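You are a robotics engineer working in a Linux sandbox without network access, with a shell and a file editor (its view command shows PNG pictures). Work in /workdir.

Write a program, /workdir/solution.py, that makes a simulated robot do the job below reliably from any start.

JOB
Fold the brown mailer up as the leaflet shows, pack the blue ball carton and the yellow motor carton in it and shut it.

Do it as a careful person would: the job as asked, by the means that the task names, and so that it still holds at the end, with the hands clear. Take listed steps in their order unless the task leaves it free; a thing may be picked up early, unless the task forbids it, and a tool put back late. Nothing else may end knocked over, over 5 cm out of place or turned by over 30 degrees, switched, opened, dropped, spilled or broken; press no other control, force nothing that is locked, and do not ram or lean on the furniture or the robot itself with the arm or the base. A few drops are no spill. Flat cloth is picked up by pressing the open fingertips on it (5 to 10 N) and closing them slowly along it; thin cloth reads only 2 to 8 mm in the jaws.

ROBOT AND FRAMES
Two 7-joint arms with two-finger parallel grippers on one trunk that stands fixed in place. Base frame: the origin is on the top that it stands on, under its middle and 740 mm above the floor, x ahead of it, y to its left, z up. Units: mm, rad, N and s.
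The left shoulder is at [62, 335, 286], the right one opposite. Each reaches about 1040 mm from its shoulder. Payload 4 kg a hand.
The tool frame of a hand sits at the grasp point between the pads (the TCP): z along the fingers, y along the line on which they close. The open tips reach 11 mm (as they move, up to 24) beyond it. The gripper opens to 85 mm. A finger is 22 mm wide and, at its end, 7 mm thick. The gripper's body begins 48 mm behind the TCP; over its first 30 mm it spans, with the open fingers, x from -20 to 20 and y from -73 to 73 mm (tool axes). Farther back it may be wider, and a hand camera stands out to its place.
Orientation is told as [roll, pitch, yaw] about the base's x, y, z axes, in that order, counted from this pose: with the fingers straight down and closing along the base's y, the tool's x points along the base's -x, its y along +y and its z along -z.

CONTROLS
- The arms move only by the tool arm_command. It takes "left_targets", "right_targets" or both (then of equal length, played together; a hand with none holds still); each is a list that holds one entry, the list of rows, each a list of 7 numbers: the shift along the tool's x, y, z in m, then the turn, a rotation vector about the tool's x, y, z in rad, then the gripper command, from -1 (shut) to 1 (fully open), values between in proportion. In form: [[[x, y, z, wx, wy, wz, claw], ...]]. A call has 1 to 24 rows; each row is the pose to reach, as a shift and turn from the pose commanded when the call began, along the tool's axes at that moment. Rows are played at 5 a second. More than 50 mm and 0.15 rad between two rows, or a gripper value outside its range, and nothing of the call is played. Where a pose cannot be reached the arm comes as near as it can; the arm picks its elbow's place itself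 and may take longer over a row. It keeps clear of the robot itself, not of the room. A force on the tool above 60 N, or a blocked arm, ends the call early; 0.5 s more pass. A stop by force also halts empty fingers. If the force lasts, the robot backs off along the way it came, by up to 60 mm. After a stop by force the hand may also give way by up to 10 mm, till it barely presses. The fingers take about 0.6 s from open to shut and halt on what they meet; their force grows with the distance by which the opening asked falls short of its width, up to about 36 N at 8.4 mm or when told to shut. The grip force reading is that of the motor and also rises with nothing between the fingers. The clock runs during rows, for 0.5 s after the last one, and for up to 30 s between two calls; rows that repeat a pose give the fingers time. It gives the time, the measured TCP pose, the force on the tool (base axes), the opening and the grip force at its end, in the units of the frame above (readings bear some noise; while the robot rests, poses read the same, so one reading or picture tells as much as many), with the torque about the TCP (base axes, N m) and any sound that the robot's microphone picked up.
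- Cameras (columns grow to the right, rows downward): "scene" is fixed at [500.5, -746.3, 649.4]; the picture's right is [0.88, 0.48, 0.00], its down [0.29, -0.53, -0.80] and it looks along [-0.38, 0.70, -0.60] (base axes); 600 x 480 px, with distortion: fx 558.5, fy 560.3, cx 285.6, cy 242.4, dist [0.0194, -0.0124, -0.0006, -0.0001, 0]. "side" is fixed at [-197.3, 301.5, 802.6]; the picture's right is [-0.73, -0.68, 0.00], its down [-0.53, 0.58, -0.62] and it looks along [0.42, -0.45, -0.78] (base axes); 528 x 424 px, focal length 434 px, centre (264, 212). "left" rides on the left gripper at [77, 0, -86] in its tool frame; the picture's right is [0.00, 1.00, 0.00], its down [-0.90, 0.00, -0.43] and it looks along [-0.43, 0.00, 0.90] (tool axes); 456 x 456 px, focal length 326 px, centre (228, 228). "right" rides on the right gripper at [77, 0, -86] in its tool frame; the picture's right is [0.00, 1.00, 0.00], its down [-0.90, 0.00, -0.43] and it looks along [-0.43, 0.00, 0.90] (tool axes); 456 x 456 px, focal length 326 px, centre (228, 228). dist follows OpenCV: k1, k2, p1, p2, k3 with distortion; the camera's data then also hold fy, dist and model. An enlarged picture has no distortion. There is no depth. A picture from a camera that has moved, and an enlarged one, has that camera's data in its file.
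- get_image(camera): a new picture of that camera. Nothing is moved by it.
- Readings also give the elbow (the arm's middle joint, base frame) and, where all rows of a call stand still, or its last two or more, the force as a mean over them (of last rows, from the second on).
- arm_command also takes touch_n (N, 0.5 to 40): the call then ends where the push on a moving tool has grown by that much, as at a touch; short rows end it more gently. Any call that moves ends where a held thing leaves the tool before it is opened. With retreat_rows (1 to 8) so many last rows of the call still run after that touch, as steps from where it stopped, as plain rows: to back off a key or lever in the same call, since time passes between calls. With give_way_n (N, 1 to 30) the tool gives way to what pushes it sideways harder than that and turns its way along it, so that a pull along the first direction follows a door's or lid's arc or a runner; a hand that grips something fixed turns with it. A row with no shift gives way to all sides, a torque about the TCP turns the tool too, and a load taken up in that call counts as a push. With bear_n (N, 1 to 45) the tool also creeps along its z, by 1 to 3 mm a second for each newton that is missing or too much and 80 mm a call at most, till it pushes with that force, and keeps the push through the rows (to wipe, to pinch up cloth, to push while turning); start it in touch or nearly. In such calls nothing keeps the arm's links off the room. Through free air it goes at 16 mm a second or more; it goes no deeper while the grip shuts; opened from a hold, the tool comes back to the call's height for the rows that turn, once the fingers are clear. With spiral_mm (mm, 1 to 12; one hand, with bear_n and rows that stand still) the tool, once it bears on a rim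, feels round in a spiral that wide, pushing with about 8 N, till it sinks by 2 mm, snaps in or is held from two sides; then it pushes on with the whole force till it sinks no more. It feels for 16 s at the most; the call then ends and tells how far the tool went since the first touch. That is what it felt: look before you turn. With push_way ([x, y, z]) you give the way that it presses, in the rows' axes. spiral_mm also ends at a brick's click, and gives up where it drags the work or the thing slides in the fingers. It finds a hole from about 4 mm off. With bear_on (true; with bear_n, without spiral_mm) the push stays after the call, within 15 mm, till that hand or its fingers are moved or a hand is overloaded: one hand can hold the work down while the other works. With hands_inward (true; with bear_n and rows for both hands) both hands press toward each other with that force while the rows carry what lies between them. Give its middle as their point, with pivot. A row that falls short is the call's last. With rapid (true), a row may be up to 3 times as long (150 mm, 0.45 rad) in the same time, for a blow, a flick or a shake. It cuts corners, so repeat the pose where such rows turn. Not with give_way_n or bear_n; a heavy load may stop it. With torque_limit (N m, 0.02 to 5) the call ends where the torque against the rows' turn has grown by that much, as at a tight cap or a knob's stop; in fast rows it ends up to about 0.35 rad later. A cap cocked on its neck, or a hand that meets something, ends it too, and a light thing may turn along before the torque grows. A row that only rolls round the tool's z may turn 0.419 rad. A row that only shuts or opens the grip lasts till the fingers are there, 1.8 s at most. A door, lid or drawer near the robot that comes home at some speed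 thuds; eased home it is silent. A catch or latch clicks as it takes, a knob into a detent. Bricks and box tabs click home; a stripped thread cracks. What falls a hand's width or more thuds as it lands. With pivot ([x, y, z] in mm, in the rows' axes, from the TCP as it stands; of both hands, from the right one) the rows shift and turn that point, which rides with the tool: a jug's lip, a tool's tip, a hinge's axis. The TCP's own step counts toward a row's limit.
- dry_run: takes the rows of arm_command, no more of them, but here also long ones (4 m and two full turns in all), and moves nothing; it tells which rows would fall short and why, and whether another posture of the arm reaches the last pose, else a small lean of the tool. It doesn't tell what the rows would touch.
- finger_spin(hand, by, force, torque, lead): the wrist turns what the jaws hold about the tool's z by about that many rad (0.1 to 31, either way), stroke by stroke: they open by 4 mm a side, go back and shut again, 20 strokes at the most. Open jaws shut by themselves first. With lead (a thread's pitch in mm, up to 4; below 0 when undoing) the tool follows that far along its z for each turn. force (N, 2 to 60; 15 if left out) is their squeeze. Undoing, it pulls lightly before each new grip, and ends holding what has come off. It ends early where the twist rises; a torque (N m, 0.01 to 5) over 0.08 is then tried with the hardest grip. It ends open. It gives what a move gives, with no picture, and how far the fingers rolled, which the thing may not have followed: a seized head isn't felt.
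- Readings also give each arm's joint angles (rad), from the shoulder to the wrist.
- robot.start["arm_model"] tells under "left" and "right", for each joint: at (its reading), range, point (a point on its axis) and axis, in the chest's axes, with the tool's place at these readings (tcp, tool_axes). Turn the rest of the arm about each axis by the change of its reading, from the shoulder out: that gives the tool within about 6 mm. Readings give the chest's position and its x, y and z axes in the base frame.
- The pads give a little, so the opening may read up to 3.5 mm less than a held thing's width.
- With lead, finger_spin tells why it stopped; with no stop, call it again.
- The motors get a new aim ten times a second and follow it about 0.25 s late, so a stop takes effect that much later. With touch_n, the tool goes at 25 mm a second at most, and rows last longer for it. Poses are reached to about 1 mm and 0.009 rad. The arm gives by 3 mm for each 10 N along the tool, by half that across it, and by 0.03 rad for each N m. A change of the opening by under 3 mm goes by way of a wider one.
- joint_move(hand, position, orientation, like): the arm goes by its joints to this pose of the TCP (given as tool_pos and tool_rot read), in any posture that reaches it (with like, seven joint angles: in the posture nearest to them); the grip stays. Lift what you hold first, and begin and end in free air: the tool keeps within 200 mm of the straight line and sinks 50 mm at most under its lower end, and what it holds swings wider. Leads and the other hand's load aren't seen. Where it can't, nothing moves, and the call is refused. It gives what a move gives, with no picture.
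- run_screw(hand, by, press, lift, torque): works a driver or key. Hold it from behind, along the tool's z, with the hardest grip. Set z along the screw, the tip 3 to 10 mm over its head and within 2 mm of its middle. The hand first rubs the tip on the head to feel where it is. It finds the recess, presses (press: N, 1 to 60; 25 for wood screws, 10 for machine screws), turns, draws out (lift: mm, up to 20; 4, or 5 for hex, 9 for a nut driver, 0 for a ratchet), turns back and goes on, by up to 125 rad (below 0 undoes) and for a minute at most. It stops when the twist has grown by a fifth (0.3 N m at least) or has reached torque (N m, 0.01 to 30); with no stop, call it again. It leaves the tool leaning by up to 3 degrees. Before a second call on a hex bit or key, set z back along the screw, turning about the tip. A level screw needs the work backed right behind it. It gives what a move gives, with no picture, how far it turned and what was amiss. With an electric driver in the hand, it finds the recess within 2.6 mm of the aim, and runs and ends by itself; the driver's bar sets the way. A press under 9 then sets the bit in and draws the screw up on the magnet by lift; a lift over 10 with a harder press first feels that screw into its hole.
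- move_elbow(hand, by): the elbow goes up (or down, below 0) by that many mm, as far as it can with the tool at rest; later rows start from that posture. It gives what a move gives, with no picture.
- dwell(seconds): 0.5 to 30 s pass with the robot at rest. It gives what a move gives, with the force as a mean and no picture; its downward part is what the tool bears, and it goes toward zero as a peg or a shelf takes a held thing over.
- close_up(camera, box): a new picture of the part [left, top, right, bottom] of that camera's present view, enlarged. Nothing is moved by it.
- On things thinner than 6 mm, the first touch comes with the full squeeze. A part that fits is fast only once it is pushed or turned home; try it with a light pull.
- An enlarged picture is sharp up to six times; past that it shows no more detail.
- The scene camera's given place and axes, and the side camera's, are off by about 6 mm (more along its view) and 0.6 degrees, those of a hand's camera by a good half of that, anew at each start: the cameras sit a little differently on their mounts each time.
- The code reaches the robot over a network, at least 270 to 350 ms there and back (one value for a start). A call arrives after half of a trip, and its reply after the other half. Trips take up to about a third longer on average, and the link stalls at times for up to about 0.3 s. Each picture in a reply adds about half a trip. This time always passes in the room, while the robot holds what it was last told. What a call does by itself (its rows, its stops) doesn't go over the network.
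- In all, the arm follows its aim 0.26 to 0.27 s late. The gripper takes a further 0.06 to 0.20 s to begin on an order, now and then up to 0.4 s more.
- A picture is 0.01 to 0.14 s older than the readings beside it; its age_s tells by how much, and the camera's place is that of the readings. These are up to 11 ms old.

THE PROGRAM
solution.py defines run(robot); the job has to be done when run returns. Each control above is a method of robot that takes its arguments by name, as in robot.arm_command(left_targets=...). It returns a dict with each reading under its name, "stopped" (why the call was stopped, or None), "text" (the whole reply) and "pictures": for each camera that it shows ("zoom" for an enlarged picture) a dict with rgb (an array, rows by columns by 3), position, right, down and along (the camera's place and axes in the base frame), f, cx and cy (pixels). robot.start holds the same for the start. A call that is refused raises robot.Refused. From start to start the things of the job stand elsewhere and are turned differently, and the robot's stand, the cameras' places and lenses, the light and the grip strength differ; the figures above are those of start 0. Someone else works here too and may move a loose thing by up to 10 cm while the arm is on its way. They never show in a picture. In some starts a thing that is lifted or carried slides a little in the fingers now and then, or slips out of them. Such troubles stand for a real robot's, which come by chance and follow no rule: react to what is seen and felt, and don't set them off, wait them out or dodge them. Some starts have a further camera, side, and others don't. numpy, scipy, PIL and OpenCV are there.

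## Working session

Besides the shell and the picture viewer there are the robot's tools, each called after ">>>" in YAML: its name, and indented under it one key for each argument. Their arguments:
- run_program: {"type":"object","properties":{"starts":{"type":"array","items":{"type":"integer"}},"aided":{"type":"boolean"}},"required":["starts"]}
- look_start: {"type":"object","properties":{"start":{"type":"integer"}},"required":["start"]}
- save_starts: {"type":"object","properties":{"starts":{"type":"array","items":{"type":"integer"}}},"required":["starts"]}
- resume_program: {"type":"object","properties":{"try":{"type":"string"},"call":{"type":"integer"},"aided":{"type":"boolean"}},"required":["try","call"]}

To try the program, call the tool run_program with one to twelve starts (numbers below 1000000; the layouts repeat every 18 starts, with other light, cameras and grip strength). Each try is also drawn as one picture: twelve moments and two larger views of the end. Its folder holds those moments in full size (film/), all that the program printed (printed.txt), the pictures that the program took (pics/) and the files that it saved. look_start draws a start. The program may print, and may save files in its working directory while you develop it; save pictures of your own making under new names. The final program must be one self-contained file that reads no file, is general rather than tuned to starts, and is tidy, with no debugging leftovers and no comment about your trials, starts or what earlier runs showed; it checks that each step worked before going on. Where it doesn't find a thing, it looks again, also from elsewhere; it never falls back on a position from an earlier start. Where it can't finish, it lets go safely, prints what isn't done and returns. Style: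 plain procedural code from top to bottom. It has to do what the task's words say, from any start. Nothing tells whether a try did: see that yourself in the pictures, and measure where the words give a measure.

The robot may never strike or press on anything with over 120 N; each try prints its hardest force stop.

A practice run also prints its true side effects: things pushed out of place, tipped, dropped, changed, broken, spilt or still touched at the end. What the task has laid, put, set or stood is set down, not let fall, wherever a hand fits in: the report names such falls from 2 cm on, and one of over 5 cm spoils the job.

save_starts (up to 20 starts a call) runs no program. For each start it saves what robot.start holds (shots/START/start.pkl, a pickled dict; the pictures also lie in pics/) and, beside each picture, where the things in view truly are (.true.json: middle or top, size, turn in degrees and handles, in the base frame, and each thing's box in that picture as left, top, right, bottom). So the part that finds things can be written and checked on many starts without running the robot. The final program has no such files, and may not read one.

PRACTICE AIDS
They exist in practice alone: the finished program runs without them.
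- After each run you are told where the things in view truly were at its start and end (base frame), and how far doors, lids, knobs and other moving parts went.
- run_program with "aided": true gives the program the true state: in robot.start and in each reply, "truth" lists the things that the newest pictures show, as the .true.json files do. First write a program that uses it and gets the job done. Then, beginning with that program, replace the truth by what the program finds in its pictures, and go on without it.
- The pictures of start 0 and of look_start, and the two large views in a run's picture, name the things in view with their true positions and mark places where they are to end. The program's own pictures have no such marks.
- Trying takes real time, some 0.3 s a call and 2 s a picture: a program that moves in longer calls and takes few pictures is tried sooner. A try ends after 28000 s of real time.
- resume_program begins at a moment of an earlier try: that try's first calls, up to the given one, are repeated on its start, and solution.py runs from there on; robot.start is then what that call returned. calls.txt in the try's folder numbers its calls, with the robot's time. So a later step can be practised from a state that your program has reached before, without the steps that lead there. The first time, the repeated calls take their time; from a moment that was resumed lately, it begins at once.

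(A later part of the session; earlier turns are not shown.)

>>> run_program:
  starts: [46,48,49,51,47,36,37,38,39,41,44,52]
  aided: true

```text
start 46: the program ran to its end; ended at 870 s after 404 calls; force stops 0; side effects: none; picture: runs/041_start46/film.png
truly, at the start (base frame, mm): brown mailer middle [275.0, 163.0, 2.0], turned 73.0 degrees; blue ball carton middle [192.0, 583.0, 13.0], turned 113.0 degrees; brown mailer inside top [271.0, 164.0, 3.0], turned 73.0 degrees; yellow motor carton middle [125.0, 547.0, 14.0], turned 123.0 degrees; brown mailer left front ear middle [320.0, 30.0, 2.0], turned to -0.0 degrees (shut 90.0, open 0.0); brown mailer front wall middle [355.0, 138.0, 2.0], turned to -0.0 degrees (shut 90.0, open 0.0); brown mailer left outer wall middle [238.0, 45.0, 2.0], turned to 0.0 degrees (shut 90.0, open 0.0); brown mailer left wall top middle [228.0, 12.0, 2.0], turned to -0.0 degrees (shut 90.0, open 0.0); brown mailer left inner wall middle [218.0, -19.0, 2.0], turned to -0.0 degrees (shut 90.0, open 0.0); order tray middle [158.0, 565.0, 5.0], turned 118.0 degrees; brown mailer right front ear middle [388.0, 247.0, 2.0], turned to -0.0 degrees (shut 90.0, open 0.0); brown mailer left back ear middle [162.0, 79.0, 2.0], turned to 0.0 degrees (shut 90.0, open 0.0); brown mailer back wall middle [194.0, 188.0, 2.0], turned to -0.0 degrees (shut 90.0, open 0.0); brown mailer right outer wall middle [312.0, 281.0, 2.0], turned to 0.0 degrees (shut 90.0, open 0.0); brown mailer right wall top middle [322.0, 314.0, 2.0], turned to -0.0 degrees (shut 90.0, open 0.0); brown mailer right back ear middle [229.0, 296.0, 2.0], turned to 0.0 degrees (shut 90.0, open 0.0)
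truly, at the end (base frame, mm): brown mailer right wall top middle [372.0, 173.0, 63.0], turned to 90.5 degrees (shut 90.0, open 0.0); brown mailer back wall middle [274.0, 209.0, 32.0], turned to 91.3 degrees (shut 90.0, open 0.0); brown mailer lid middle [284.0, 157.0, 60.0], turned to 91.3 degrees (shut 90.0, open 0.0); brown mailer right lid wing middle [362.0, 172.0, 38.0], turned to 96.6 degrees (shut 90.0, open 0.0); brown mailer right outer wall middle [376.0, 174.0, 32.0], turned to 89.5 degrees (shut 90.0, open 0.0); brown mailer right inner wall middle [369.0, 172.0, 33.0], turned to 88.8 degrees (shut 90.0, open 0.0); brown mailer front wall middle [294.0, 103.0, 32.0], turned to 89.1 degrees (shut 90.0, open 0.0); brown mailer tuck flap middle [293.0, 106.0, 31.0], turned to 88.3 degrees (shut 90.0, open 0.0); brown mailer left wall top middle [195.0, 140.0, 63.0], turned to 89.8 degrees (shut 90.0, open 0.0); order tray middle [158.0, 565.0, 5.0], turned 118.0 degrees; brown mailer left inner wall middle [199.0, 141.0, 33.0], turned to 89.5 degrees (shut 90.0, open 0.0); brown mailer left outer wall middle [192.0, 139.0, 32.0], turned to 89.5 degrees (shut 90.0, open 0.0)
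truly, parts that move: brown mailer left front ear turns from 90 (shut) to 0 (open) degrees: -0 at the start, -13.5 to 143 on the way, 89.5 at the end; brown mailer front wall turns from 90 (shut) to 0 (open) degrees: -0 at the start, -0 to 141.4 on the way, 89.1 at the end; brown mailer left outer wall turns from 90 (shut) to 0 (open) degrees: 0 at the start, -0.1 to 90.4 on the way, 89.5 at the end; brown mailer left wall top turns from 90 (shut) to 0 (open) degrees: -0 at the start, -0 to 98.2 on the way, 89.8 at the end; brown mailer left inner wall turns from 90 (shut) to 0 (open) degrees: -0 at the start, -0 to 109.7 on the way, 89.5 at the end; brown mailer right front ear turns from 90 (shut) to 0 (open) degrees: -0 at the start, -13.5 to 148 on the way, 89.5 at the end; brown mailer left back ear turns from 90 (shut) to 0 (open) degrees: 0 at the start, -70 to 153.2 on the way, 89.5 at the end; brown mailer back wall turns from 90 (shut) to 0 (open) degrees: -0 at the start, -0.4 to 160.1 on the way, 91.3 at the end
#37 t74 survey; #62 t141 raise_front; #105 t240 raise_back; #132 t300 fold_ears; #165 t372 fold_ears; #202 t460 roll_side; #237 t534 roll_side; #266 t587 pack; #294 t637 pack; #317 t689 fold_wing; #341 t744 fold_wing; #402 t861 shut_lid; The mailer is folded, packed and shut.

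start 48: the program ran to its end; ended at 1031 s after 460 calls; force stops 0; side effects: none; picture: runs/041_start48/film.png
truly, at the start (base frame, mm): brown mailer middle [223.0, -202.0, 2.0], turned 99.0 degrees; blue ball carton middle [226.0, 159.0, 13.0], turned -128.0 degrees; brown mailer inside top [219.0, -202.0, 3.0], turned 99.0 degrees; yellow motor carton middle [290.0, 117.0, 14.0], turned -119.0 degrees; brown mailer right front ear middle [288.0, -77.0, 2.0], turned to -0.0 degrees (shut 90.0, open 0.0); brown mailer left front ear middle [322.0, -302.0, 2.0], turned to -0.0 degrees (shut 90.0, open 0.0); order tray middle [258.0, 138.0, 5.0], turned -124.0 degrees; brown mailer left inner wall middle [251.0, -391.0, 2.0], turned to -0.0 degrees (shut 90.0, open 0.0); brown mailer left wall top middle [246.0, -358.0, 2.0], turned to -0.0 degrees (shut 90.0, open 0.0); brown mailer left outer wall middle [241.0, -324.0, 2.0], turned to 0.0 degrees (shut 90.0, open 0.0); brown mailer right inner wall middle [195.0, -13.0, 2.0], turned to -0.0 degrees (shut 90.0, open 0.0); brown mailer front wall middle [306.0, -189.0, 2.0], turned to -0.0 degrees (shut 90.0, open 0.0); brown mailer right wall top middle [200.0, -46.0, 2.0], turned to -0.0 degrees (shut 90.0, open 0.0); brown mailer right outer wall middle [205.0, -79.0, 2.0], turned to 0.0 degrees (shut 90.0, open 0.0); brown mailer left back ear middle [158.0, -326.0, 2.0], turned to 0.0 degrees (shut 90.0, open 0.0); brown mailer right back ear middle [124.0, -102.0, 2.0], turned to 0.0 degrees (shut 90.0, open 0.0)
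truly, at the end (base frame, mm): brown mailer middle [221.0, -164.0, 2.0], turned 176.0 degrees; blue ball carton middle [226.0, 159.0, 13.0], turned -128.0 degrees; brown mailer inside top [221.0, -168.0, 3.0], turned 176.0 degrees; yellow motor carton middle [290.0, 117.0, 14.0], turned -119.0 degrees; brown mailer tuck flap middle [215.0, -252.0, 191.0], turned to 0.8 degrees (shut 90.0, open 0.0); brown mailer left lid wing middle [320.0, -245.0, 113.0], turned to 0.0 degrees (shut 90.0, open 0.0); brown mailer lid middle [216.0, -238.0, 113.0], turned to -0.1 degrees (shut 90.0, open 0.0); brown mailer left inner wall middle [325.0, -171.0, 67.0], turned to 73.5 degrees (shut 90.0, open 0.0); brown mailer left wall top middle [352.0, -173.0, 53.0], turned to 32.7 degrees (shut 90.0, open 0.0); brown mailer left back ear middle [311.0, -206.0, 34.0], turned to 83.2 degrees (shut 90.0, open 0.0); brown mailer right lid wing middle [112.0, -230.0, 114.0], turned to 0.4 degrees (shut 90.0, open 0.0); brown mailer left outer wall middle [333.0, -172.0, 26.0], turned to 51.4 degrees (shut 90.0, open 0.0); brown mailer back wall middle [217.0, -223.0, 32.0], turned to 79.7 degrees (shut 90.0, open 0.0); brown mailer left front ear middle [317.0, -136.0, 34.0], turned to 80.9 degrees (shut 90.0, open 0.0); order tray middle [258.0, 138.0, 5.0], turned -124.0 degrees; brown mailer front wall middle [225.0, -106.0, 31.0], turned to 82.4 degrees (shut 90.0, open 0.0)
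truly, parts that move: brown mailer right front ear turns from 90 (shut) to 0 (open) degrees: -0 at the start, -14.3 to 148.1 on the way, 82.8 at the end; brown mailer left front ear turns from 90 (shut) to 0 (open) degrees: -0 at the start, -14.3 to 143.6 on the way, 80.9 at the end; brown mailer left inner wall turns from 90 (shut) to 0 (open) degrees: -0 at the start, -0.1 to 123.2 on the way, 73.5 at the end; brown mailer left wall top turns from 90 (shut) to 0 (open) degrees: -0 at the start, -0.1 to 59.9 on the way, 32.7 at the end; brown mailer left outer wall turns from 90 (shut) to 0 (open) degrees: 0 at the start, -1.3 to 90.5 on the way, 51.4 at the end; brown mailer right inner wall turns from 90 (shut) to 0 (open) degrees: -0 at the start, -0 to 0.8 on the way, 0.5 at the end; brown mailer front wall turns from 90 (shut) to 0 (open) degrees: -0 at the start, -0 to 141.8 on the way, 82.4 at the end; brown mailer right wall top turns from 90 (shut) to 0 (open) degrees: -0 at the start, -0 to 9.3 on the way, 0.8 at the end
#36 t76 survey; #61 t142 raise_front; #120 t274 raise_back; #147 t332 fold_ears; #188 t421 fold_ears; Trying again, since the tabs of a side wall did not click home.
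Trying again, since the tabs of a side wall did not click home.
Trying again, since the tabs of a side wall did not click home.
Trying again, since the tabs of a side wall did not click home.
Stopped, since the tabs of a side wall did not click home. Not done: locking the first side wall, locking the other side wall, packing the blue carton, packing the yellow carton, folding the first wing, folding the other wing, shutting the lid.

start 49: the program ran to its end; ended at 1571 s after 757 calls; force stops 0; side effects: none; picture: runs/041_start49/film.png
truly, at the start (base frame, mm): brown mailer middle [167.0, -169.0, 2.0], turned 42.0 degrees; blue ball carton middle [429.0, 180.0, 13.0], turned 121.0 degrees; brown mailer inside top [164.0, -166.0, 3.0], turned 42.0 degrees; yellow motor carton middle [367.0, 135.0, 14.0], turned 130.0 degrees; order tray middle [398.0, 158.0, 5.0], turned 126.0 degrees; brown mailer right front ear middle [307.0, -154.0, 2.0], turned to -0.0 degrees (shut 90.0, open 0.0); brown mailer right inner wall middle [308.0, -40.0, 2.0], turned to -0.0 degrees (shut 90.0, open 0.0); brown mailer front wall middle [223.0, -231.0, 2.0], turned to -0.0 degrees (shut 90.0, open 0.0); brown mailer right wall top middle [283.0, -63.0, 2.0], turned to -0.0 degrees (shut 90.0, open 0.0); brown mailer right outer wall middle [258.0, -86.0, 2.0], turned to 0.0 degrees (shut 90.0, open 0.0); brown mailer right back ear middle [195.0, -31.0, 2.0], turned to 0.0 degrees (shut 90.0, open 0.0); brown mailer left front ear middle [138.0, -307.0, 2.0], turned to -0.0 degrees (shut 90.0, open 0.0); brown mailer right lid wing middle [131.0, 25.0, 2.0], turned to 0.0 degrees (shut 90.0, open 0.0)
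truly, at the end (base frame, mm): brown mailer middle [222.0, -83.0, 2.0], turned -70.0 degrees; blue ball carton middle [216.0, -54.0, 12.0], turned -161.0 degrees; yellow motor carton middle [236.0, -109.0, 13.0], turned 20.0 degrees; brown mailer lid middle [231.0, -79.0, 92.0], turned to 53.9 degrees (shut 90.0, open 0.0); brown mailer right wall top middle [253.0, -167.0, 62.0], turned to 94.1 degrees (shut 90.0, open 0.0); brown mailer tuck flap middle [165.0, -103.0, 126.0], turned to 26.6 degrees (shut 90.0, open 0.0); order tray middle [398.0, 157.0, 5.0], turned 126.0 degrees; brown mailer back wall middle [272.0, -64.0, 32.0], turned to 91.3 degrees (shut 90.0, open 0.0); brown mailer left lid wing middle [191.0, -8.0, 74.0], turned to 93.9 degrees (shut 90.0, open 0.0); brown mailer left wall top middle [191.0, 2.0, 63.0], turned to 90.3 degrees (shut 90.0, open 0.0); brown mailer right outer wall middle [254.0, -170.0, 32.0], turned to 89.6 degrees (shut 90.0, open 0.0); brown mailer right inner wall middle [251.0, -164.0, 32.0], turned to 85.2 degrees (shut 90.0, open 0.0); brown mailer left outer wall middle [190.0, 5.0, 32.0], turned to 89.6 degrees (shut 90.0, open 0.0); brown mailer left inner wall middle [192.0, -1.0, 33.0], turned to 89.0 degrees (shut 90.0, open 0.0); brown mailer front wall middle [171.0, -101.0, 32.0], turned to 90.0 degrees (shut 90.0, open 0.0)
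truly, parts that move: brown mailer right front ear turns from 90 (shut) to 0 (open) degrees: -0 at the start, -14.1 to 145.8 on the way, 89.5 at the end; brown mailer right inner wall turns from 90 (shut) to 0 (open) degrees: -0 at the start, -0 to 98.2 on the way, 85.2 at the end; brown mailer front wall turns from 90 (shut) to 0 (open) degrees: -0 at the start, -0 to 141.7 on the way, 90 at the end; brown mailer right wall top turns from 90 (shut) to 0 (open) degrees: -0 at the start, -0.1 to 98.6 on the way, 94.1 at the end; brown mailer right outer wall turns from 90 (shut) to 0 (open) degrees: 0 at the start, -0.9 to 90.4 on the way, 89.6 at the end; brown mailer right back ear turns from 90 (shut) to 0 (open) degrees: 0 at the start, -62.9 to 152.5 on the way, 89.5 at the end; brown mailer left front ear turns from 90 (shut) to 0 (open) degrees: -0 at the start, -14.1 to 152.7 on the way, 89.5 at the end; brown mailer right lid wing turns from 90 (shut) to 0 (open) degrees: 0 at the start, 0 to 167 on the way, 96.1 at the end
#36 t67 survey; #71 t155 raise_front; Trying again, since a fold has sprung back.
#179 t421 raise_back; #206 t479 fold_ears; #243 t542 fold_ears; #291 t642 roll_side; #344 t752 roll_side; #372 t815 pack; Trying again, since the yellow carton did not come to rest where it should.
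#461 t980 pack; #487 t1037 fold_wing; #528 t1119 fold_wing; Trying again, since the left hand did not get through (stopped in row 13 (left hand): the arm was blocked (upper arm on something outside); the commanded pose is now the measured one).
MISS; Trying again, since the card is not between the fingers.
Trying again, since a fold has sprung back.
Trying again, since a fold has sprung back.
Stopped, since a fold has sprung back. Not done: shutting the lid.

start 51: the program ran to its end; ended at 1204 s after 545 calls; force stops 0; side effects: none; picture: runs/041_start51/film.png
truly, at the start (base frame, mm): brown mailer middle [48.0, -158.0, 2.0], turned -92.0 degrees; blue ball carton middle [262.0, -527.0, 13.0], turned 5.0 degrees; brown mailer inside top [52.0, -158.0, 3.0], turned -92.0 degrees; yellow motor carton middle [249.0, -452.0, 14.0], turned 14.0 degrees; mailer leaflet middle [454.0, -243.0, 133.0], turned -92.0 degrees; order tray middle [256.0, -490.0, 5.0], turned 10.0 degrees; brown mailer right lid wing middle [212.0, -268.0, 2.0], turned to 0.0 degrees (shut 90.0, open 0.0); brown mailer tuck flap middle [294.0, -167.0, 2.0], turned to -0.0 degrees (shut 90.0, open 0.0)
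truly, at the end (base frame, mm): mailer leaflet middle [454.0, -243.0, 133.0], turned -92.0 degrees; brown mailer right wall top middle [212.0, 384.0, 62.0], turned to 92.5 degrees (shut 90.0, open 0.0); brown mailer front wall middle [299.0, 442.0, 32.0], turned to 89.1 degrees (shut 90.0, open 0.0); brown mailer tuck flap middle [299.0, 439.0, 31.0], turned to 88.3 degrees (shut 90.0, open 0.0); brown mailer lid middle [302.0, 387.0, 60.0], turned to 91.3 degrees (shut 90.0, open 0.0); brown mailer right lid wing middle [221.0, 383.0, 38.0], turned to 91.7 degrees (shut 90.0, open 0.0); brown mailer right inner wall middle [215.0, 384.0, 32.0], turned to 86.8 degrees (shut 90.0, open 0.0); brown mailer right outer wall middle [208.0, 383.0, 32.0], turned to 89.6 degrees (shut 90.0, open 0.0); brown mailer left wall top middle [392.0, 392.0, 63.0], turned to 89.6 degrees (shut 90.0, open 0.0); brown mailer left inner wall middle [388.0, 391.0, 33.0], turned to 89.7 degrees (shut 90.0, open 0.0); brown mailer left outer wall middle [395.0, 392.0, 32.0], turned to 89.5 degrees (shut 90.0, open 0.0); brown mailer back wall middle [304.0, 334.0, 32.0], turned to 91.3 degrees (shut 90.0, open 0.0); polishing case middle [363.0, 765.0, 10.0], turned -90.0 degrees
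truly, parts that move: brown mailer right lid wing turns from 90 (shut) to 0 (open) degrees: 0 at the start, 0 to 166 on the way, 91.7 at the end; brown mailer tuck flap turns from 90 (shut) to 0 (open) degrees: -0 at the start, -0.2 to 115.6 on the way, 88.3 at the end; brown mailer left lid wing turns from 90 (shut) to 0 (open) degrees: 0 at the start, 0 to 161.9 on the way, 92.7 at the end; brown mailer left back ear turns from 90 (shut) to 0 (open) degrees: 0 at the start, -71.4 to 150.8 on the way, 89.5 at the end; brown mailer lid turns from 90 (shut) to 0 (open) degrees: -0 at the start, -5.3 to 91.3 on the way, 91.3 at the end; brown mailer back wall turns from 90 (shut) to 0 (open) degrees: -0 at the start, -0.4 to 160.5 on the way, 91.3 at the end; brown mailer left outer wall turns from 90 (shut) to 0 (open) degrees: 0 at the start, -0.1 to 90.4 on the way, 89.5 at the end; brown mailer left wall top turns from 90 (shut) to 0 (open) degrees: -0 at the start, -0 to 98.4 on the way, 89.6 at the end
#35 t63 survey; #89 t200 raise_front; #166 t368 raise_back; #193 t425 fold_ears; #227 t494 fold_ears; #279 t628 roll_side; #312 t706 roll_side; #367 t816 pack; #399 t876 pack; #439 t960 fold_wing; #481 t1057 fold_wing; #543 t1188 shut_lid; The mailer is folded, packed and shut.

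start 47: the program ran to its end; ended at 1684 s after 643 calls; force stops 0; side effects: none; picture: runs/041_start47/film.png
truly, at the start (base frame, mm): brown mailer middle [38.0, -157.0, 2.0], turned -93.0 degrees; blue ball carton middle [132.0, -586.0, 13.0], turned -108.0 degrees; brown mailer inside top [42.0, -157.0, 3.0], turned -93.0 degrees; yellow motor carton middle [206.0, -604.0, 14.0], turned -99.0 degrees; mailer leaflet middle [422.0, -35.0, 133.0], turned -74.0 degrees; order tray middle [169.0, -595.0, 5.0], turned -103.0 degrees; brown mailer left lid wing middle [211.0, -62.0, 2.0], turned to 0.0 degrees (shut 90.0, open 0.0); brown mailer tuck flap middle [285.0, -170.0, 2.0], turned to -0.0 degrees (shut 90.0, open 0.0); brown mailer lid middle [206.0, -166.0, 2.0], turned to -0.0 degrees (shut 90.0, open 0.0); brown mailer left back ear middle [127.0, -48.0, 2.0], turned to 0.0 degrees (shut 90.0, open 0.0); brown mailer right inner wall middle [28.0, -348.0, 2.0], turned to -0.0 degrees (shut 90.0, open 0.0); brown mailer back wall middle [123.0, -162.0, 2.0], turned to -0.0 degrees (shut 90.0, open 0.0)
truly, at the end (base frame, mm): brown mailer middle [267.0, -481.0, 2.0], turned -2.0 degrees; blue ball carton middle [237.0, -472.0, 12.0], turned -92.0 degrees; brown mailer inside top [267.0, -477.0, 3.0], turned -2.0 degrees; yellow motor carton middle [299.0, -478.0, 13.0], turned -91.0 degrees; brown mailer tuck flap middle [269.0, -408.0, 146.0], turned to -8.3 degrees (shut 90.0, open 0.0); brown mailer lid middle [270.0, -386.0, 70.0], turned to 90.8 degrees (shut 90.0, open 0.0); brown mailer right lid wing middle [373.0, -383.0, 72.0], turned to -16.7 degrees (shut 90.0, open 0.0); brown mailer left lid wing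 middle [166.0, -379.0, 72.0], turned to -9.7 degrees (shut 90.0, open 0.0); brown mailer back wall middle [269.0, -398.0, 11.0], turned to 18.1 degrees (shut 90.0, open 0.0); brown mailer left wall top middle [177.0, -478.0, 63.0], turned to 90.5 degrees (shut 90.0, open 0.0); brown mailer right wall top middle [357.0, -483.0, 63.0], turned to 88.7 degrees (shut 90.0, open 0.0); brown mailer left back ear middle [156.0, -396.0, 11.0], turned to 1.0 degrees (shut 90.0, open 0.0); brown mailer right back ear middle [383.0, -403.0, 11.0], turned to 1.1 degrees (shut 90.0, open 0.0); brown mailer left inner wall middle [181.0, -478.0, 33.0], turned to 88.8 degrees (shut 90.0, open 0.0); brown mailer right inner wall middle [353.0, -483.0, 33.0], turned to 90.6 degrees (shut 90.0, open 0.0); brown mailer right outer wall middle [361.0, -483.0, 32.0], turned to 89.5 degrees (shut 90.0, open 0.0)
truly, parts that move: brown mailer left lid wing turns from 90 (shut) to 0 (open) degrees: 0 at the start, -33.3 to 5.6 on the way, -9.7 at the end; brown mailer tuck flap turns from 90 (shut) to 0 (open) degrees: -0 at the start, -23.8 to 1.5 on the way, -8.3 at the end; brown mailer lid turns from 90 (shut) to 0 (open) degrees: -0 at the start, -0 to 147.4 on the way, 90.8 at the end; brown mailer left back ear turns from 90 (shut) to 0 (open) degrees: 0 at the start, -8.4 to 7.6 on the way, 1 at the end; brown mailer right inner wall turns from 90 (shut) to 0 (open) degrees: -0 at the start, -0.1 to 108.9 on the way, 90.6 at the end; brown mailer back wall turns from 90 (shut) to 0 (open) degrees: -0 at the start, -0.5 to 56.2 on the way, 18.1 at the end; brown mailer right back ear turns from 90 (shut) to 0 (open) degrees: 0 at the start, -1.2 to 8.3 on the way, 1.1 at the end;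 brown mailer right lid wing turns from 90 (shut) to 0 (open) degrees: 0 at the start, -33.2 to 0.1 on the way, -16.7 at the end
#36 t74 survey; #88 t216 raise_front; MISS; #165 t403 raise_back; MISS; #197 t496 fold_ears; Trying again, since a fold has sprung back.
MISS; MISS; #300 t784 fold_ears; Trying again, since the mailer has been moved.
MISS; #367 t989 roll_side; Trying again, since the mailer was not found.
MISS; #424 t1191 roll_side; #474 t1298 pack; #505 t1354 pack; Trying again, since the mailer was not found.
Trying again, since the mailer was not found.
MISS; #566 t1490 fold_wing; #566 t1490 fold_wing; Trying again, since the mailer was not found.
MISS; MISS; #642 t1678 shut_lid; The mailer is folded, packed and shut.

start 36: the program ran to its end; ended at 1104 s after 498 calls; force stops 1, the hardest at 60 N; side effects: none; picture: runs/041_start36/film.png
truly, at the start (base frame, mm): brown mailer middle [229.0, -193.0, 2.0], turned 63.0 degrees; blue ball carton middle [104.0, 119.0, 13.0], turned 3.0 degrees; brown mailer inside top [225.0, -191.0, 3.0], turned 63.0 degrees; yellow motor carton middle [94.0, 195.0, 14.0], turned 12.0 degrees; brown mailer right inner wall middle [316.0, -23.0, 2.0], turned to -0.0 degrees (shut 90.0, open 0.0); brown mailer right wall top middle [301.0, -53.0, 2.0], turned to -0.0 degrees (shut 90.0, open 0.0); brown mailer right front ear middle [355.0, -130.0, 2.0], turned to -0.0 degrees (shut 90.0, open 0.0); brown mailer right outer wall middle [286.0, -83.0, 2.0], turned to 0.0 degrees (shut 90.0, open 0.0); brown mailer right back ear middle [207.0, -54.0, 2.0], turned to 0.0 degrees (shut 90.0, open 0.0); brown mailer front wall middle [304.0, -232.0, 2.0], turned to -0.0 degrees (shut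 90.0, open 0.0); brown mailer left front ear middle [251.0, -332.0, 2.0], turned to -0.0 degrees (shut 90.0, open 0.0); brown mailer right lid wing middle [127.0, -24.0, 2.0], turned to 0.0 degrees (shut 90.0, open 0.0)
truly, at the end (base frame, mm): brown mailer left wall top middle [145.0, -467.0, 63.0], turned to 90.1 degrees (shut 90.0, open 0.0); brown mailer left lid wing middle [155.0, -466.0, 38.0], turned to 95.6 degrees (shut 90.0, open 0.0); brown mailer left outer wall middle [142.0, -467.0, 32.0], turned to 89.5 degrees (shut 90.0, open 0.0); brown mailer left inner wall middle [149.0, -467.0, 33.0], turned to 89.2 degrees (shut 90.0, open 0.0); brown mailer lid middle [235.0, -464.0, 60.0], turned to 91.3 degrees (shut 90.0, open 0.0); brown mailer front wall middle [237.0, -519.0, 32.0], turned to 89.1 degrees (shut 90.0, open 0.0); brown mailer tuck flap middle [237.0, -516.0, 31.0], turned to 88.3 degrees (shut 90.0, open 0.0); brown mailer back wall middle [234.0, -411.0, 32.0], turned to 91.3 degrees (shut 90.0, open 0.0); brown mailer right wall top middle [325.0, -462.0, 63.0], turned to 88.5 degrees (shut 90.0, open 0.0); brown mailer right lid wing middle [315.0, -461.0, 38.0], turned to 95.8 degrees (shut 90.0, open 0.0); brown mailer right inner wall middle [321.0, -462.0, 33.0], turned to 90.9 degrees (shut 90.0, open 0.0); brown mailer right outer wall middle [329.0, -462.0, 32.0], turned to 89.5 degrees (shut 90.0, open 0.0)
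truly, parts that move: brown mailer right inner wall turns from 90 (shut) to 0 (open) degrees: -0 at the start, -0 to 109 on the way, 90.9 at the end; brown mailer right wall top turns from 90 (shut) to 0 (open) degrees: -0 at the start, -0 to 98 on the way, 88.5 at the end; brown mailer right front ear turns from 90 (shut) to 0 (open) degrees: -0 at the start, -14.1 to 143.5 on the way, 89.5 at the end; brown mailer right outer wall turns from 90 (shut) to 0 (open) degrees: 0 at the start, -0.1 to 90.5 on the way, 89.5 at the end; brown mailer right back ear turns from 90 (shut) to 0 (open) degrees: 0 at the start, -54.2 to 151.6 on the way, 89.4 at the end; brown mailer front wall turns from 90 (shut) to 0 (open) degrees: -0 at the start, -0 to 141.7 on the way, 89.1 at the end; brown mailer left front ear turns from 90 (shut) to 0 (open) degrees: -0 at the start, -14.1 to 147.5 on the way, 89.5 at the end; brown mailer right lid wing turns from 90 (shut) to 0 (open) degrees: 0 at the start, 0 to 164.3 on the way, 95.8 at the end
#35 t76 survey; Trying again, since the right hand did not get through (stopped in row 15 (left hand): the force on the tool passed its limit at 60 N (the readings are from after the stop); the commanded pose is now the measured one).
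#110 t252 raise_front; #153 t357 raise_back; #179 t411 fold_ears; #213 t486 fold_ears; #263 t593 roll_side; #296 t667 roll_side; #328 t732 pack; #359 t794 pack; #399 t880 fold_wing; #436 t966 fold_wing; #496 t1091 shut_lid; The mailer is folded, packed and shut.

start 37: the program ran to its end; ended at 1110 s after 474 calls; force stops 0; side effects: none; picture: runs/041_start37/film.png
truly, at the start (base frame, mm): brown mailer middle [246.0, -104.0, 2.0], turned 81.0 degrees; blue ball carton middle [267.0, 330.0, 13.0], turned 109.0 degrees; brown mailer inside top [242.0, -104.0, 3.0], turned 81.0 degrees; yellow motor carton middle [197.0, 299.0, 14.0], turned 119.0 degrees; brown mailer right front ear middle [345.0, -5.0, 2.0], turned to -0.0 degrees (shut 90.0, open 0.0); brown mailer front wall middle [329.0, -117.0, 2.0], turned to -0.0 degrees (shut 90.0, open 0.0); brown mailer right outer wall middle [265.0, 18.0, 2.0], turned to 0.0 degrees (shut 90.0, open 0.0); brown mailer right wall top middle [270.0, 52.0, 2.0], turned to -0.0 degrees (shut 90.0, open 0.0); brown mailer right inner wall middle [275.0, 85.0, 2.0], turned to -0.0 degrees (shut 90.0, open 0.0); brown mailer right back ear middle [181.0, 21.0, 2.0], turned to 0.0 degrees (shut 90.0, open 0.0); brown mailer left front ear middle [311.0, -229.0, 2.0], turned to -0.0 degrees (shut 90.0, open 0.0); brown mailer back wall middle [162.0, -91.0, 2.0], turned to -0.0 degrees (shut 90.0, open 0.0); brown mailer left outer wall middle [227.0, -227.0, 2.0], turned to 0.0 degrees (shut 90.0, open 0.0); brown mailer right lid wing middle [96.0, 25.0, 2.0], turned to 0.0 degrees (shut 90.0, open 0.0); brown mailer left wall top middle [222.0, -260.0, 2.0], turned to -0.0 degrees (shut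 90.0, open 0.0); brown mailer left back ear middle [146.0, -204.0, 2.0], turned to 0.0 degrees (shut 90.0, open 0.0)
truly, at the end (base frame, mm): brown mailer middle [291.0, -116.0, 2.0], turned -71.0 degrees; blue ball carton middle [267.0, 330.0, 13.0], turned 109.0 degrees; brown mailer inside top [294.0, -115.0, 3.0], turned -71.0 degrees; yellow motor carton middle [197.0, 299.0, 14.0], turned 119.0 degrees; brown mailer right lid wing middle [400.0, -190.0, 112.0], turned to 0.8 degrees (shut 90.0, open 0.0); brown mailer left lid wing middle [333.0, 8.0, 112.0], turned to 0.1 degrees (shut 90.0, open 0.0); brown mailer tuck flap middle [383.0, -85.0, 189.0], turned to 0.7 degrees (shut 90.0, open 0.0); brown mailer right inner wall middle [324.0, -214.0, 65.0], turned to 73.2 degrees (shut 90.0, open 0.0); brown mailer right wall top middle [333.0, -241.0, 53.0], turned to 37.3 degrees (shut 90.0, open 0.0); brown mailer lid middle [367.0, -91.0, 112.0], turned to 0.5 degrees (shut 90.0, open 0.0); brown mailer right outer wall middle [327.0, -223.0, 25.0], turned to 51.2 degrees (shut 90.0, open 0.0); brown mailer right back ear middle [356.0, -192.0, 35.0], turned to 83.2 degrees (shut 90.0, open 0.0); brown mailer right front ear middle [288.0, -216.0, 33.0], turned to 80.6 degrees (shut 90.0, open 0.0); brown mailer left back ear middle [297.0, -15.0, 35.0], turned to 80.3 degrees (shut 90.0, open 0.0); brown mailer left inner wall middle [230.0, 65.0, 3.0], turned to 0.3 degrees (shut 90.0, open 0.0); order tray middle [232.0, 315.0, 5.0], turned 114.0 degrees
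truly, parts that move: brown mailer right front ear turns from 90 (shut) to 0 (open) degrees: -0 at the start, -14.6 to 143.6 on the way, 80.6 at the end; brown mailer front wall turns from 90 (shut) to 0 (open) degrees: -0 at the start, -0 to 141.9 on the way, 82.5 at the end; brown mailer right outer wall turns from 90 (shut) to 0 (open) degrees: 0 at the start, -0.2 to 90.6 on the way, 51.2 at the end; brown mailer right wall top turns from 90 (shut) to 0 (open) degrees: -0 at the start, -0 to 73 on the way, 37.3 at the end; brown mailer right inner wall turns from 90 (shut) to 0 (open) degrees: -0 at the start, -0 to 123.2 on the way, 73.2 at the end; brown mailer right back ear turns from 90 (shut) to 0 (open) degrees: 0 at the start, -9 to 148.1 on the way, 83.2 at the end; brown mailer left front ear turns from 90 (shut) to 0 (open) degrees: -0 at the start, -14.6 to 151.9 on the way, 84.9 at the end; brown mailer back wall turns from 90 (shut) to 0 (open) degrees: -0 at the start, -0.5 to 139.6 on the way, 76.4 at the end
#36 t77 survey; #61 t145 raise_front; Trying again, since the left hand did not get through (stopped in row 4 (left hand): the arm was blocked (arm near the robot's body); the commanded pose is now the measured one).
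#148 t353 raise_back; #177 t421 fold_ears; #219 t518 fold_ears; Trying again, since the tabs of a side wall did not click home.
Trying again, since the tabs of a side wall did not click home.
Trying again, since the tabs of a side wall did not click home.
Trying again, since the tabs of a side wall did not click home.
Stopped, since the tabs of a side wall did not click home. Not done: locking the first side wall, locking the other side wall, packing the blue carton, packing the yellow carton, folding the first wing, folding the other wing, shutting the lid.

start 38: the program ran to its end; ended at 1038 s after 498 calls; force stops 0; side effects: none; picture: runs/041_start38/film.png
truly, at the start (base frame, mm): brown mailer middle [249.0, 201.0, 2.0], turned 85.0 degrees; blue ball carton middle [136.0, 632.0, 13.0], turned 135.0 degrees; brown mailer inside top [245.0, 201.0, 3.0], turned 85.0 degrees; yellow motor carton middle [87.0, 574.0, 14.0], turned 145.0 degrees; order tray middle [111.0, 603.0, 5.0], turned 140.0 degrees; brown mailer left front ear middle [321.0, 80.0, 2.0], turned to -0.0 degrees (shut 90.0, open 0.0); brown mailer left inner wall middle [232.0, 10.0, 2.0], turned to -0.0 degrees (shut 90.0, open 0.0); brown mailer left wall top middle [234.0, 44.0, 2.0], turned to -0.0 degrees (shut 90.0, open 0.0); brown mailer left outer wall middle [238.0, 77.0, 2.0], turned to 0.0 degrees (shut 90.0, open 0.0); brown mailer front wall middle [332.0, 193.0, 2.0], turned to -0.0 degrees (shut 90.0, open 0.0); brown mailer left back ear middle [156.0, 95.0, 2.0], turned to 0.0 degrees (shut 90.0, open 0.0); brown mailer back wall middle [164.0, 208.0, 2.0], turned to -0.0 degrees (shut 90.0, open 0.0); brown mailer right front ear middle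 [341.0, 307.0, 2.0], turned to -0.0 degrees (shut 90.0, open 0.0); brown mailer left lid wing middle [72.0, 112.0, 2.0], turned to 0.0 degrees (shut 90.0, open 0.0); brown mailer right inner wall middle [266.0, 391.0, 2.0], turned to -0.0 degrees (shut 90.0, open 0.0); brown mailer right outer wall middle [260.0, 324.0, 2.0], turned to 0.0 degrees (shut 90.0, open 0.0)
truly, at the end (base frame, mm): brown mailer right wall top middle [333.0, 200.0, 63.0], turned to 89.8 degrees (shut 90.0, open 0.0); brown mailer back wall middle [236.0, 242.0, 32.0], turned to 91.3 degrees (shut 90.0, open 0.0); brown mailer lid middle [243.0, 189.0, 60.0], turned to 91.3 degrees (shut 90.0, open 0.0); brown mailer right outer wall middle [336.0, 201.0, 32.0], turned to 89.5 degrees (shut 90.0, open 0.0); brown mailer right inner wall middle [329.0, 200.0, 33.0], turned to 89.6 degrees (shut 90.0, open 0.0); brown mailer left wall top middle [154.0, 178.0, 63.0], turned to 90.3 degrees (shut 90.0, open 0.0); brown mailer tuck flap middle [250.0, 138.0, 31.0], turned to 88.3 degrees (shut 90.0, open 0.0); brown mailer front wall middle [250.0, 135.0, 32.0], turned to 89.1 degrees (shut 90.0, open 0.0); brown mailer left inner wall middle [157.0, 178.0, 33.0], turned to 89.0 degrees (shut 90.0, open 0.0); brown mailer left outer wall middle [150.0, 177.0, 32.0], turned to 89.5 degrees (shut 90.0, open 0.0)
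truly, parts that move: brown mailer left front ear turns from 90 (shut) to 0 (open) degrees: -0 at the start, -13.2 to 144.6 on the way, 89.5 at the end; brown mailer left inner wall turns from 90 (shut) to 0 (open) degrees: -0 at the start, -0 to 108.6 on the way, 89 at the end; brown mailer left wall top turns from 90 (shut) to 0 (open) degrees: -0 at the start, -0 to 99.3 on the way, 90.3 at the end; brown mailer left outer wall turns from 90 (shut) to 0 (open) degrees: 0 at the start, 0 to 90.4 on the way, 89.5 at the end; brown mailer front wall turns from 90 (shut) to 0 (open) degrees: -0 at the start, -0 to 141.2 on the way, 89.1 at the end; brown mailer left back ear turns from 90 (shut) to 0 (open) degrees: 0 at the start, -67.5 to 144.2 on the way, 89.5 at the end; brown mailer back wall turns from 90 (shut) to 0 (open) degrees: -0 at the start, -0.9 to 159.6 on the way, 91.3 at the end; brown mailer right front ear turns from 90 (shut) to 0 (open) degrees: -0 at the start, -13.2 to 145.7 on the way, 89.5 at the end
#35 t71 survey; Trying again, since a fold has sprung back.
#93 t228 raise_front; #149 t342 raise_back; #190 t423 fold_ears; #225 t501 fold_ears; #254 t566 roll_side; #295 t650 roll_side; #327 t707 pack; #355 t757 pack; #395 t827 fold_wing; #434 t908 fold_wing; #496 t1029 shut_lid; The mailer is folded, packed and shut.

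start 39: the program ran to its end; ended at 1114 s after 526 calls; force stops 0; side effects: none; picture: runs/041_start39/film.png
truly, at the start (base frame, mm): brown mailer middle [236.0, -146.0, 2.0], turned 106.0 degrees; blue ball carton middle [243.0, 179.0, 13.0], turned -34.0 degrees; brown mailer inside top [232.0, -147.0, 3.0], turned 106.0 degrees; yellow motor carton middle [279.0, 245.0, 14.0], turned -24.0 degrees; brown mailer left front ear middle [348.0, -231.0, 2.0], turned to -0.0 degrees (shut 90.0, open 0.0); brown mailer front wall middle [317.0, -122.0, 2.0], turned to -0.0 degrees (shut 90.0, open 0.0); brown mailer left outer wall middle [271.0, -265.0, 2.0], turned to 0.0 degrees (shut 90.0, open 0.0); brown mailer left wall top middle [281.0, -297.0, 2.0], turned to -0.0 degrees (shut 90.0, open 0.0); order tray middle [261.0, 212.0, 5.0], turned -29.0 degrees; brown mailer left inner wall middle [290.0, -329.0, 2.0], turned to -0.0 degrees (shut 90.0, open 0.0); brown mailer right front ear middle [284.0, -13.0, 2.0], turned to -0.0 degrees (shut 90.0, open 0.0); brown mailer left back ear middle [189.0, -278.0, 2.0], turned to 0.0 degrees (shut 90.0, open 0.0); brown mailer back wall middle [155.0, -170.0, 2.0], turned to -0.0 degrees (shut 90.0, open 0.0); brown mailer right outer wall middle [201.0, -27.0, 2.0], turned to 0.0 degrees (shut 90.0, open 0.0); brown mailer right inner wall middle [182.0, 37.0, 2.0], turned to -0.0 degrees (shut 90.0, open 0.0); brown mailer right wall top middle [192.0, 6.0, 2.0], turned to -0.0 degrees (shut 90.0, open 0.0)
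truly, at the end (base frame, mm): brown mailer right wall top middle [297.0, -252.0, 63.0], turned to 88.5 degrees (shut 90.0, open 0.0); brown mailer left wall top middle [297.0, -71.0, 63.0], turned to 88.6 degrees (shut 90.0, open 0.0); brown mailer right lid wing middle [298.0, -240.0, 38.0], turned to 98.4 degrees (shut 90.0, open 0.0); brown mailer right outer wall middle [297.0, -255.0, 32.0], turned to 89.5 degrees (shut 90.0, open 0.0); brown mailer right inner wall middle [297.0, -248.0, 33.0], turned to 90.8 degrees (shut 90.0, open 0.0); brown mailer back wall middle [351.0, -162.0, 32.0], turned to 91.3 degrees (shut 90.0, open 0.0); brown mailer lid middle [297.0, -162.0, 60.0], turned to 91.3 degrees (shut 90.0, open 0.0); brown mailer left outer wall middle [297.0, -68.0, 32.0], turned to 89.5 degrees (shut 90.0, open 0.0); brown mailer left inner wall middle [297.0, -75.0, 33.0], turned to 90.7 degrees (shut 90.0, open 0.0); order tray middle [261.0, 212.0, 5.0], turned -29.0 degrees; brown mailer tuck flap middle [246.0, -162.0, 31.0], turned to 88.3 degrees (shut 90.0, open 0.0); brown mailer front wall middle [243.0, -162.0, 32.0], turned to 89.1 degrees (shut 90.0, open 0.0)
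truly, parts that move: brown mailer left front ear turns from 90 (shut) to 0 (open) degrees: -0 at the start, -13.3 to 148.5 on the way, 89.5 at the end; brown mailer front wall turns from 90 (shut) to 0 (open) degrees: -0 at the start, -0 to 141.3 on the way, 89.1 at the end; brown mailer left outer wall turns from 90 (shut) to 0 (open) degrees: 0 at the start, -1.5 to 90.5 on the way, 89.5 at the end; brown mailer left wall top turns from 90 (shut) to 0 (open) degrees: -0 at the start, -0 to 98.2 on the way, 88.6 at the end; brown mailer left inner wall turns from 90 (shut) to 0 (open) degrees: -0 at the start, -0 to 109.4 on the way, 90.7 at the end; brown mailer right front ear turns from 90 (shut) to 0 (open) degrees: -0 at the start, -13.3 to 149.4 on the way, 89.5 at the end; brown mailer left back ear turns from 90 (shut) to 0 (open) degrees: 0 at the start, -58.5 to 153.2 on the way, 89.5 at the end; brown mailer back wall turns from 90 (shut) to 0 (open) degrees: -0 at the start, -0.3 to 156.7 on the way, 91.3 at the end
#35 t65 survey; Trying again, since a fold has sprung back.
#96 t230 raise_front; #153 t354 raise_back; #180 t407 fold_ears; #218 t493 fold_ears; #252 t565 roll_side; #296 t655 roll_side; #344 t739 pack; #389 t831 pack; #427 t911 fold_wing; #466 t991 fold_wing; #524 t1105 shut_lid; The mailer is folded, packed and shut.

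start 41: the program ran to its end; ended at 1224 s after 571 calls; force stops 0; side effects: none; picture: runs/041_start41/film.png
truly, at the start (base frame, mm): brown mailer middle [230.0, 211.0, 2.0], turned 99.0 degrees; blue ball carton middle [182.0, 597.0, 13.0], turned 117.0 degrees; brown mailer inside top [226.0, 211.0, 3.0], turned 99.0 degrees; yellow motor carton middle [118.0, 557.0, 14.0], turned 126.0 degrees; brown mailer left front ear middle [330.0, 112.0, 2.0], turned to -0.0 degrees (shut 90.0, open 0.0); brown mailer left inner wall middle [261.0, 23.0, 2.0], turned to -0.0 degrees (shut 90.0, open 0.0); brown mailer left wall top middle [255.0, 55.0, 2.0], turned to -0.0 degrees (shut 90.0, open 0.0); brown mailer left outer wall middle [250.0, 89.0, 2.0], turned to 0.0 degrees (shut 90.0, open 0.0); brown mailer front wall middle [313.0, 225.0, 2.0], turned to -0.0 degrees (shut 90.0, open 0.0); order tray middle [150.0, 577.0, 5.0], turned 122.0 degrees; brown mailer left back ear middle [166.0, 86.0, 2.0], turned to 0.0 degrees (shut 90.0, open 0.0); brown mailer back wall middle [146.0, 198.0, 2.0], turned to -0.0 degrees (shut 90.0, open 0.0); brown mailer left lid wing middle [81.0, 81.0, 2.0], turned to 0.0 degrees (shut 90.0, open 0.0); brown mailer right front ear middle [293.0, 337.0, 2.0], turned to -0.0 degrees (shut 90.0, open 0.0); brown mailer right outer wall middle [210.0, 334.0, 2.0], turned to 0.0 degrees (shut 90.0, open 0.0); brown mailer lid middle [64.0, 184.0, 2.0], turned to -0.0 degrees (shut 90.0, open 0.0)
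truly, at the end (base frame, mm): brown mailer right wall top middle [318.0, 169.0, 63.0], turned to 86.7 degrees (shut 90.0, open 0.0); brown mailer back wall middle [233.0, 229.0, 32.0], turned to 91.3 degrees (shut 90.0, open 0.0); brown mailer lid middle [229.0, 176.0, 60.0], turned to 91.3 degrees (shut 90.0, open 0.0); brown mailer right lid wing middle [308.0, 170.0, 38.0], turned to 96.5 degrees (shut 90.0, open 0.0); brown mailer right inner wall middle [315.0, 169.0, 33.0], turned to 92.6 degrees (shut 90.0, open 0.0); brown mailer right outer wall middle [322.0, 168.0, 32.0], turned to 89.6 degrees (shut 90.0, open 0.0); brown mailer left wall top middle [139.0, 183.0, 62.0], turned to 92.7 degrees (shut 90.0, open 0.0); order tray middle [150.0, 577.0, 5.0], turned 122.0 degrees; brown mailer left inner wall middle [142.0, 182.0, 32.0], turned to 86.6 degrees (shut 90.0, open 0.0); brown mailer left outer wall middle [135.0, 183.0, 32.0], turned to 89.6 degrees (shut 90.0, open 0.0); brown mailer tuck flap middle [225.0, 124.0, 31.0], turned to 88.3 degrees (shut 90.0, open 0.0); brown mailer front wall middle [224.0, 121.0, 32.0], turned to 89.1 degrees (shut 90.0, open 0.0)
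truly, parts that move: brown mailer left front ear turns from 90 (shut) to 0 (open) degrees: -0 at the start, -11.7 to 143 on the way, 89.5 at the end; brown mailer left inner wall turns from 90 (shut) to 0 (open) degrees: -0 at the start, -0 to 103 on the way, 86.6 at the end; brown mailer left wall top turns from 90 (shut) to 0 (open) degrees: -0 at the start, -0 to 99.2 on the way, 92.7 at the end; brown mailer left outer wall turns from 90 (shut) to 0 (open) degrees: 0 at the start, -0.2 to 90.4 on the way, 89.6 at the end; brown mailer front wall turns from 90 (shut) to 0 (open) degrees: -0 at the start, -0 to 140.5 on the way, 89.1 at the end; brown mailer left back ear turns from 90 (shut) to 0 (open) degrees: 0 at the start, -71 to 150.5 on the way, 89.5 at the end; brown mailer back wall turns from 90 (shut) to 0 (open) degrees: -0 at the start, -0.3 to 160.3 on the way, 91.3 at the end; brown mailer left lid wing turns from 90 (shut) to 0 (open) degrees: 0 at the start, 0 to 166.5 on the way, 93.9 at the end
#36 t70 survey; #60 t135 raise_front; Trying again, since a fold has sprung back.
Trying again, since a fold has sprung back.
#217 t504 raise_back; #244 t562 fold_ears; #278 t636 fold_ears; #328 t743 roll_side; #371 t826 roll_side; #401 t883 pack; Trying again, since the yellow carton is not in the fingers.
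#443 t948 pack; #468 t997 fold_wing; #507 t1082 fold_wing; #569 t1215 shut_lid; The mailer is folded, packed and shut.

start 44: the program ran to its end; ended at 994 s after 458 calls; force stops 0; side effects: none; picture: runs/041_start44/film.png
truly, at the start (base frame, mm): brown mailer middle [260.0, -197.0, 2.0], turned 85.0 degrees; blue ball carton middle [82.0, 139.0, 13.0], turned 67.0 degrees; brown mailer inside top [256.0, -197.0, 3.0], turned 85.0 degrees; yellow motor carton middle [10.0, 162.0, 14.0], turned 77.0 degrees; brown mailer left front ear middle [333.0, -318.0, 2.0], turned to -0.0 degrees (shut 90.0, open 0.0); brown mailer left inner wall middle [243.0, -388.0, 2.0], turned to -0.0 degrees (shut 90.0, open 0.0); brown mailer left wall top middle [246.0, -355.0, 2.0], turned to -0.0 degrees (shut 90.0, open 0.0); brown mailer left outer wall middle [249.0, -321.0, 2.0], turned to 0.0 degrees (shut 90.0, open 0.0); brown mailer front wall middle [344.0, -205.0, 2.0], turned to -0.0 degrees (shut 90.0, open 0.0); brown mailer right front ear middle [353.0, -91.0, 2.0], turned to -0.0 degrees (shut 90.0, open 0.0); brown mailer left back ear middle [167.0, -303.0, 2.0], turned to 0.0 degrees (shut 90.0, open 0.0); brown mailer right inner wall middle [276.0, -7.0, 2.0], turned to -0.0 degrees (shut 90.0, open 0.0); brown mailer right wall top middle [274.0, -40.0, 2.0], turned to -0.0 degrees (shut 90.0, open 0.0); brown mailer right outer wall middle [271.0, -74.0, 2.0], turned to 0.0 degrees (shut 90.0, open 0.0)
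truly, at the end (base frame, mm): brown mailer left wall top middle [312.0, -199.0, 63.0], turned to 89.7 degrees (shut 90.0, open 0.0); brown mailer left lid wing middle [301.0, -199.0, 38.0], turned to 97.9 degrees (shut 90.0, open 0.0); brown mailer back wall middle [218.0, -244.0, 32.0], turned to 91.3 degrees (shut 90.0, open 0.0); brown mailer left outer wall middle [316.0, -199.0, 32.0], turned to 89.5 degrees (shut 90.0, open 0.0); brown mailer left inner wall middle [308.0, -198.0, 33.0], turned to 89.7 degrees (shut 90.0, open 0.0); brown mailer lid middle [222.0, -191.0, 60.0], turned to 91.3 degrees (shut 90.0, open 0.0); brown mailer right wall top middle [132.0, -183.0, 62.0], turned to 92.2 degrees (shut 90.0, open 0.0); brown mailer tuck flap middle [227.0, -140.0, 31.0], turned to 88.3 degrees (shut 90.0, open 0.0); brown mailer front wall middle [227.0, -137.0, 32.0], turned to 89.1 degrees (shut 90.0, open 0.0); brown mailer right lid wing middle [143.0, -185.0, 38.0], turned to 95.8 degrees (shut 90.0, open 0.0); brown mailer right inner wall middle [136.0, -183.0, 32.0], turned to 87.1 degrees (shut 90.0, open 0.0); brown mailer right outer wall middle [129.0, -183.0, 32.0], turned to 89.6 degrees (shut 90.0, open 0.0)
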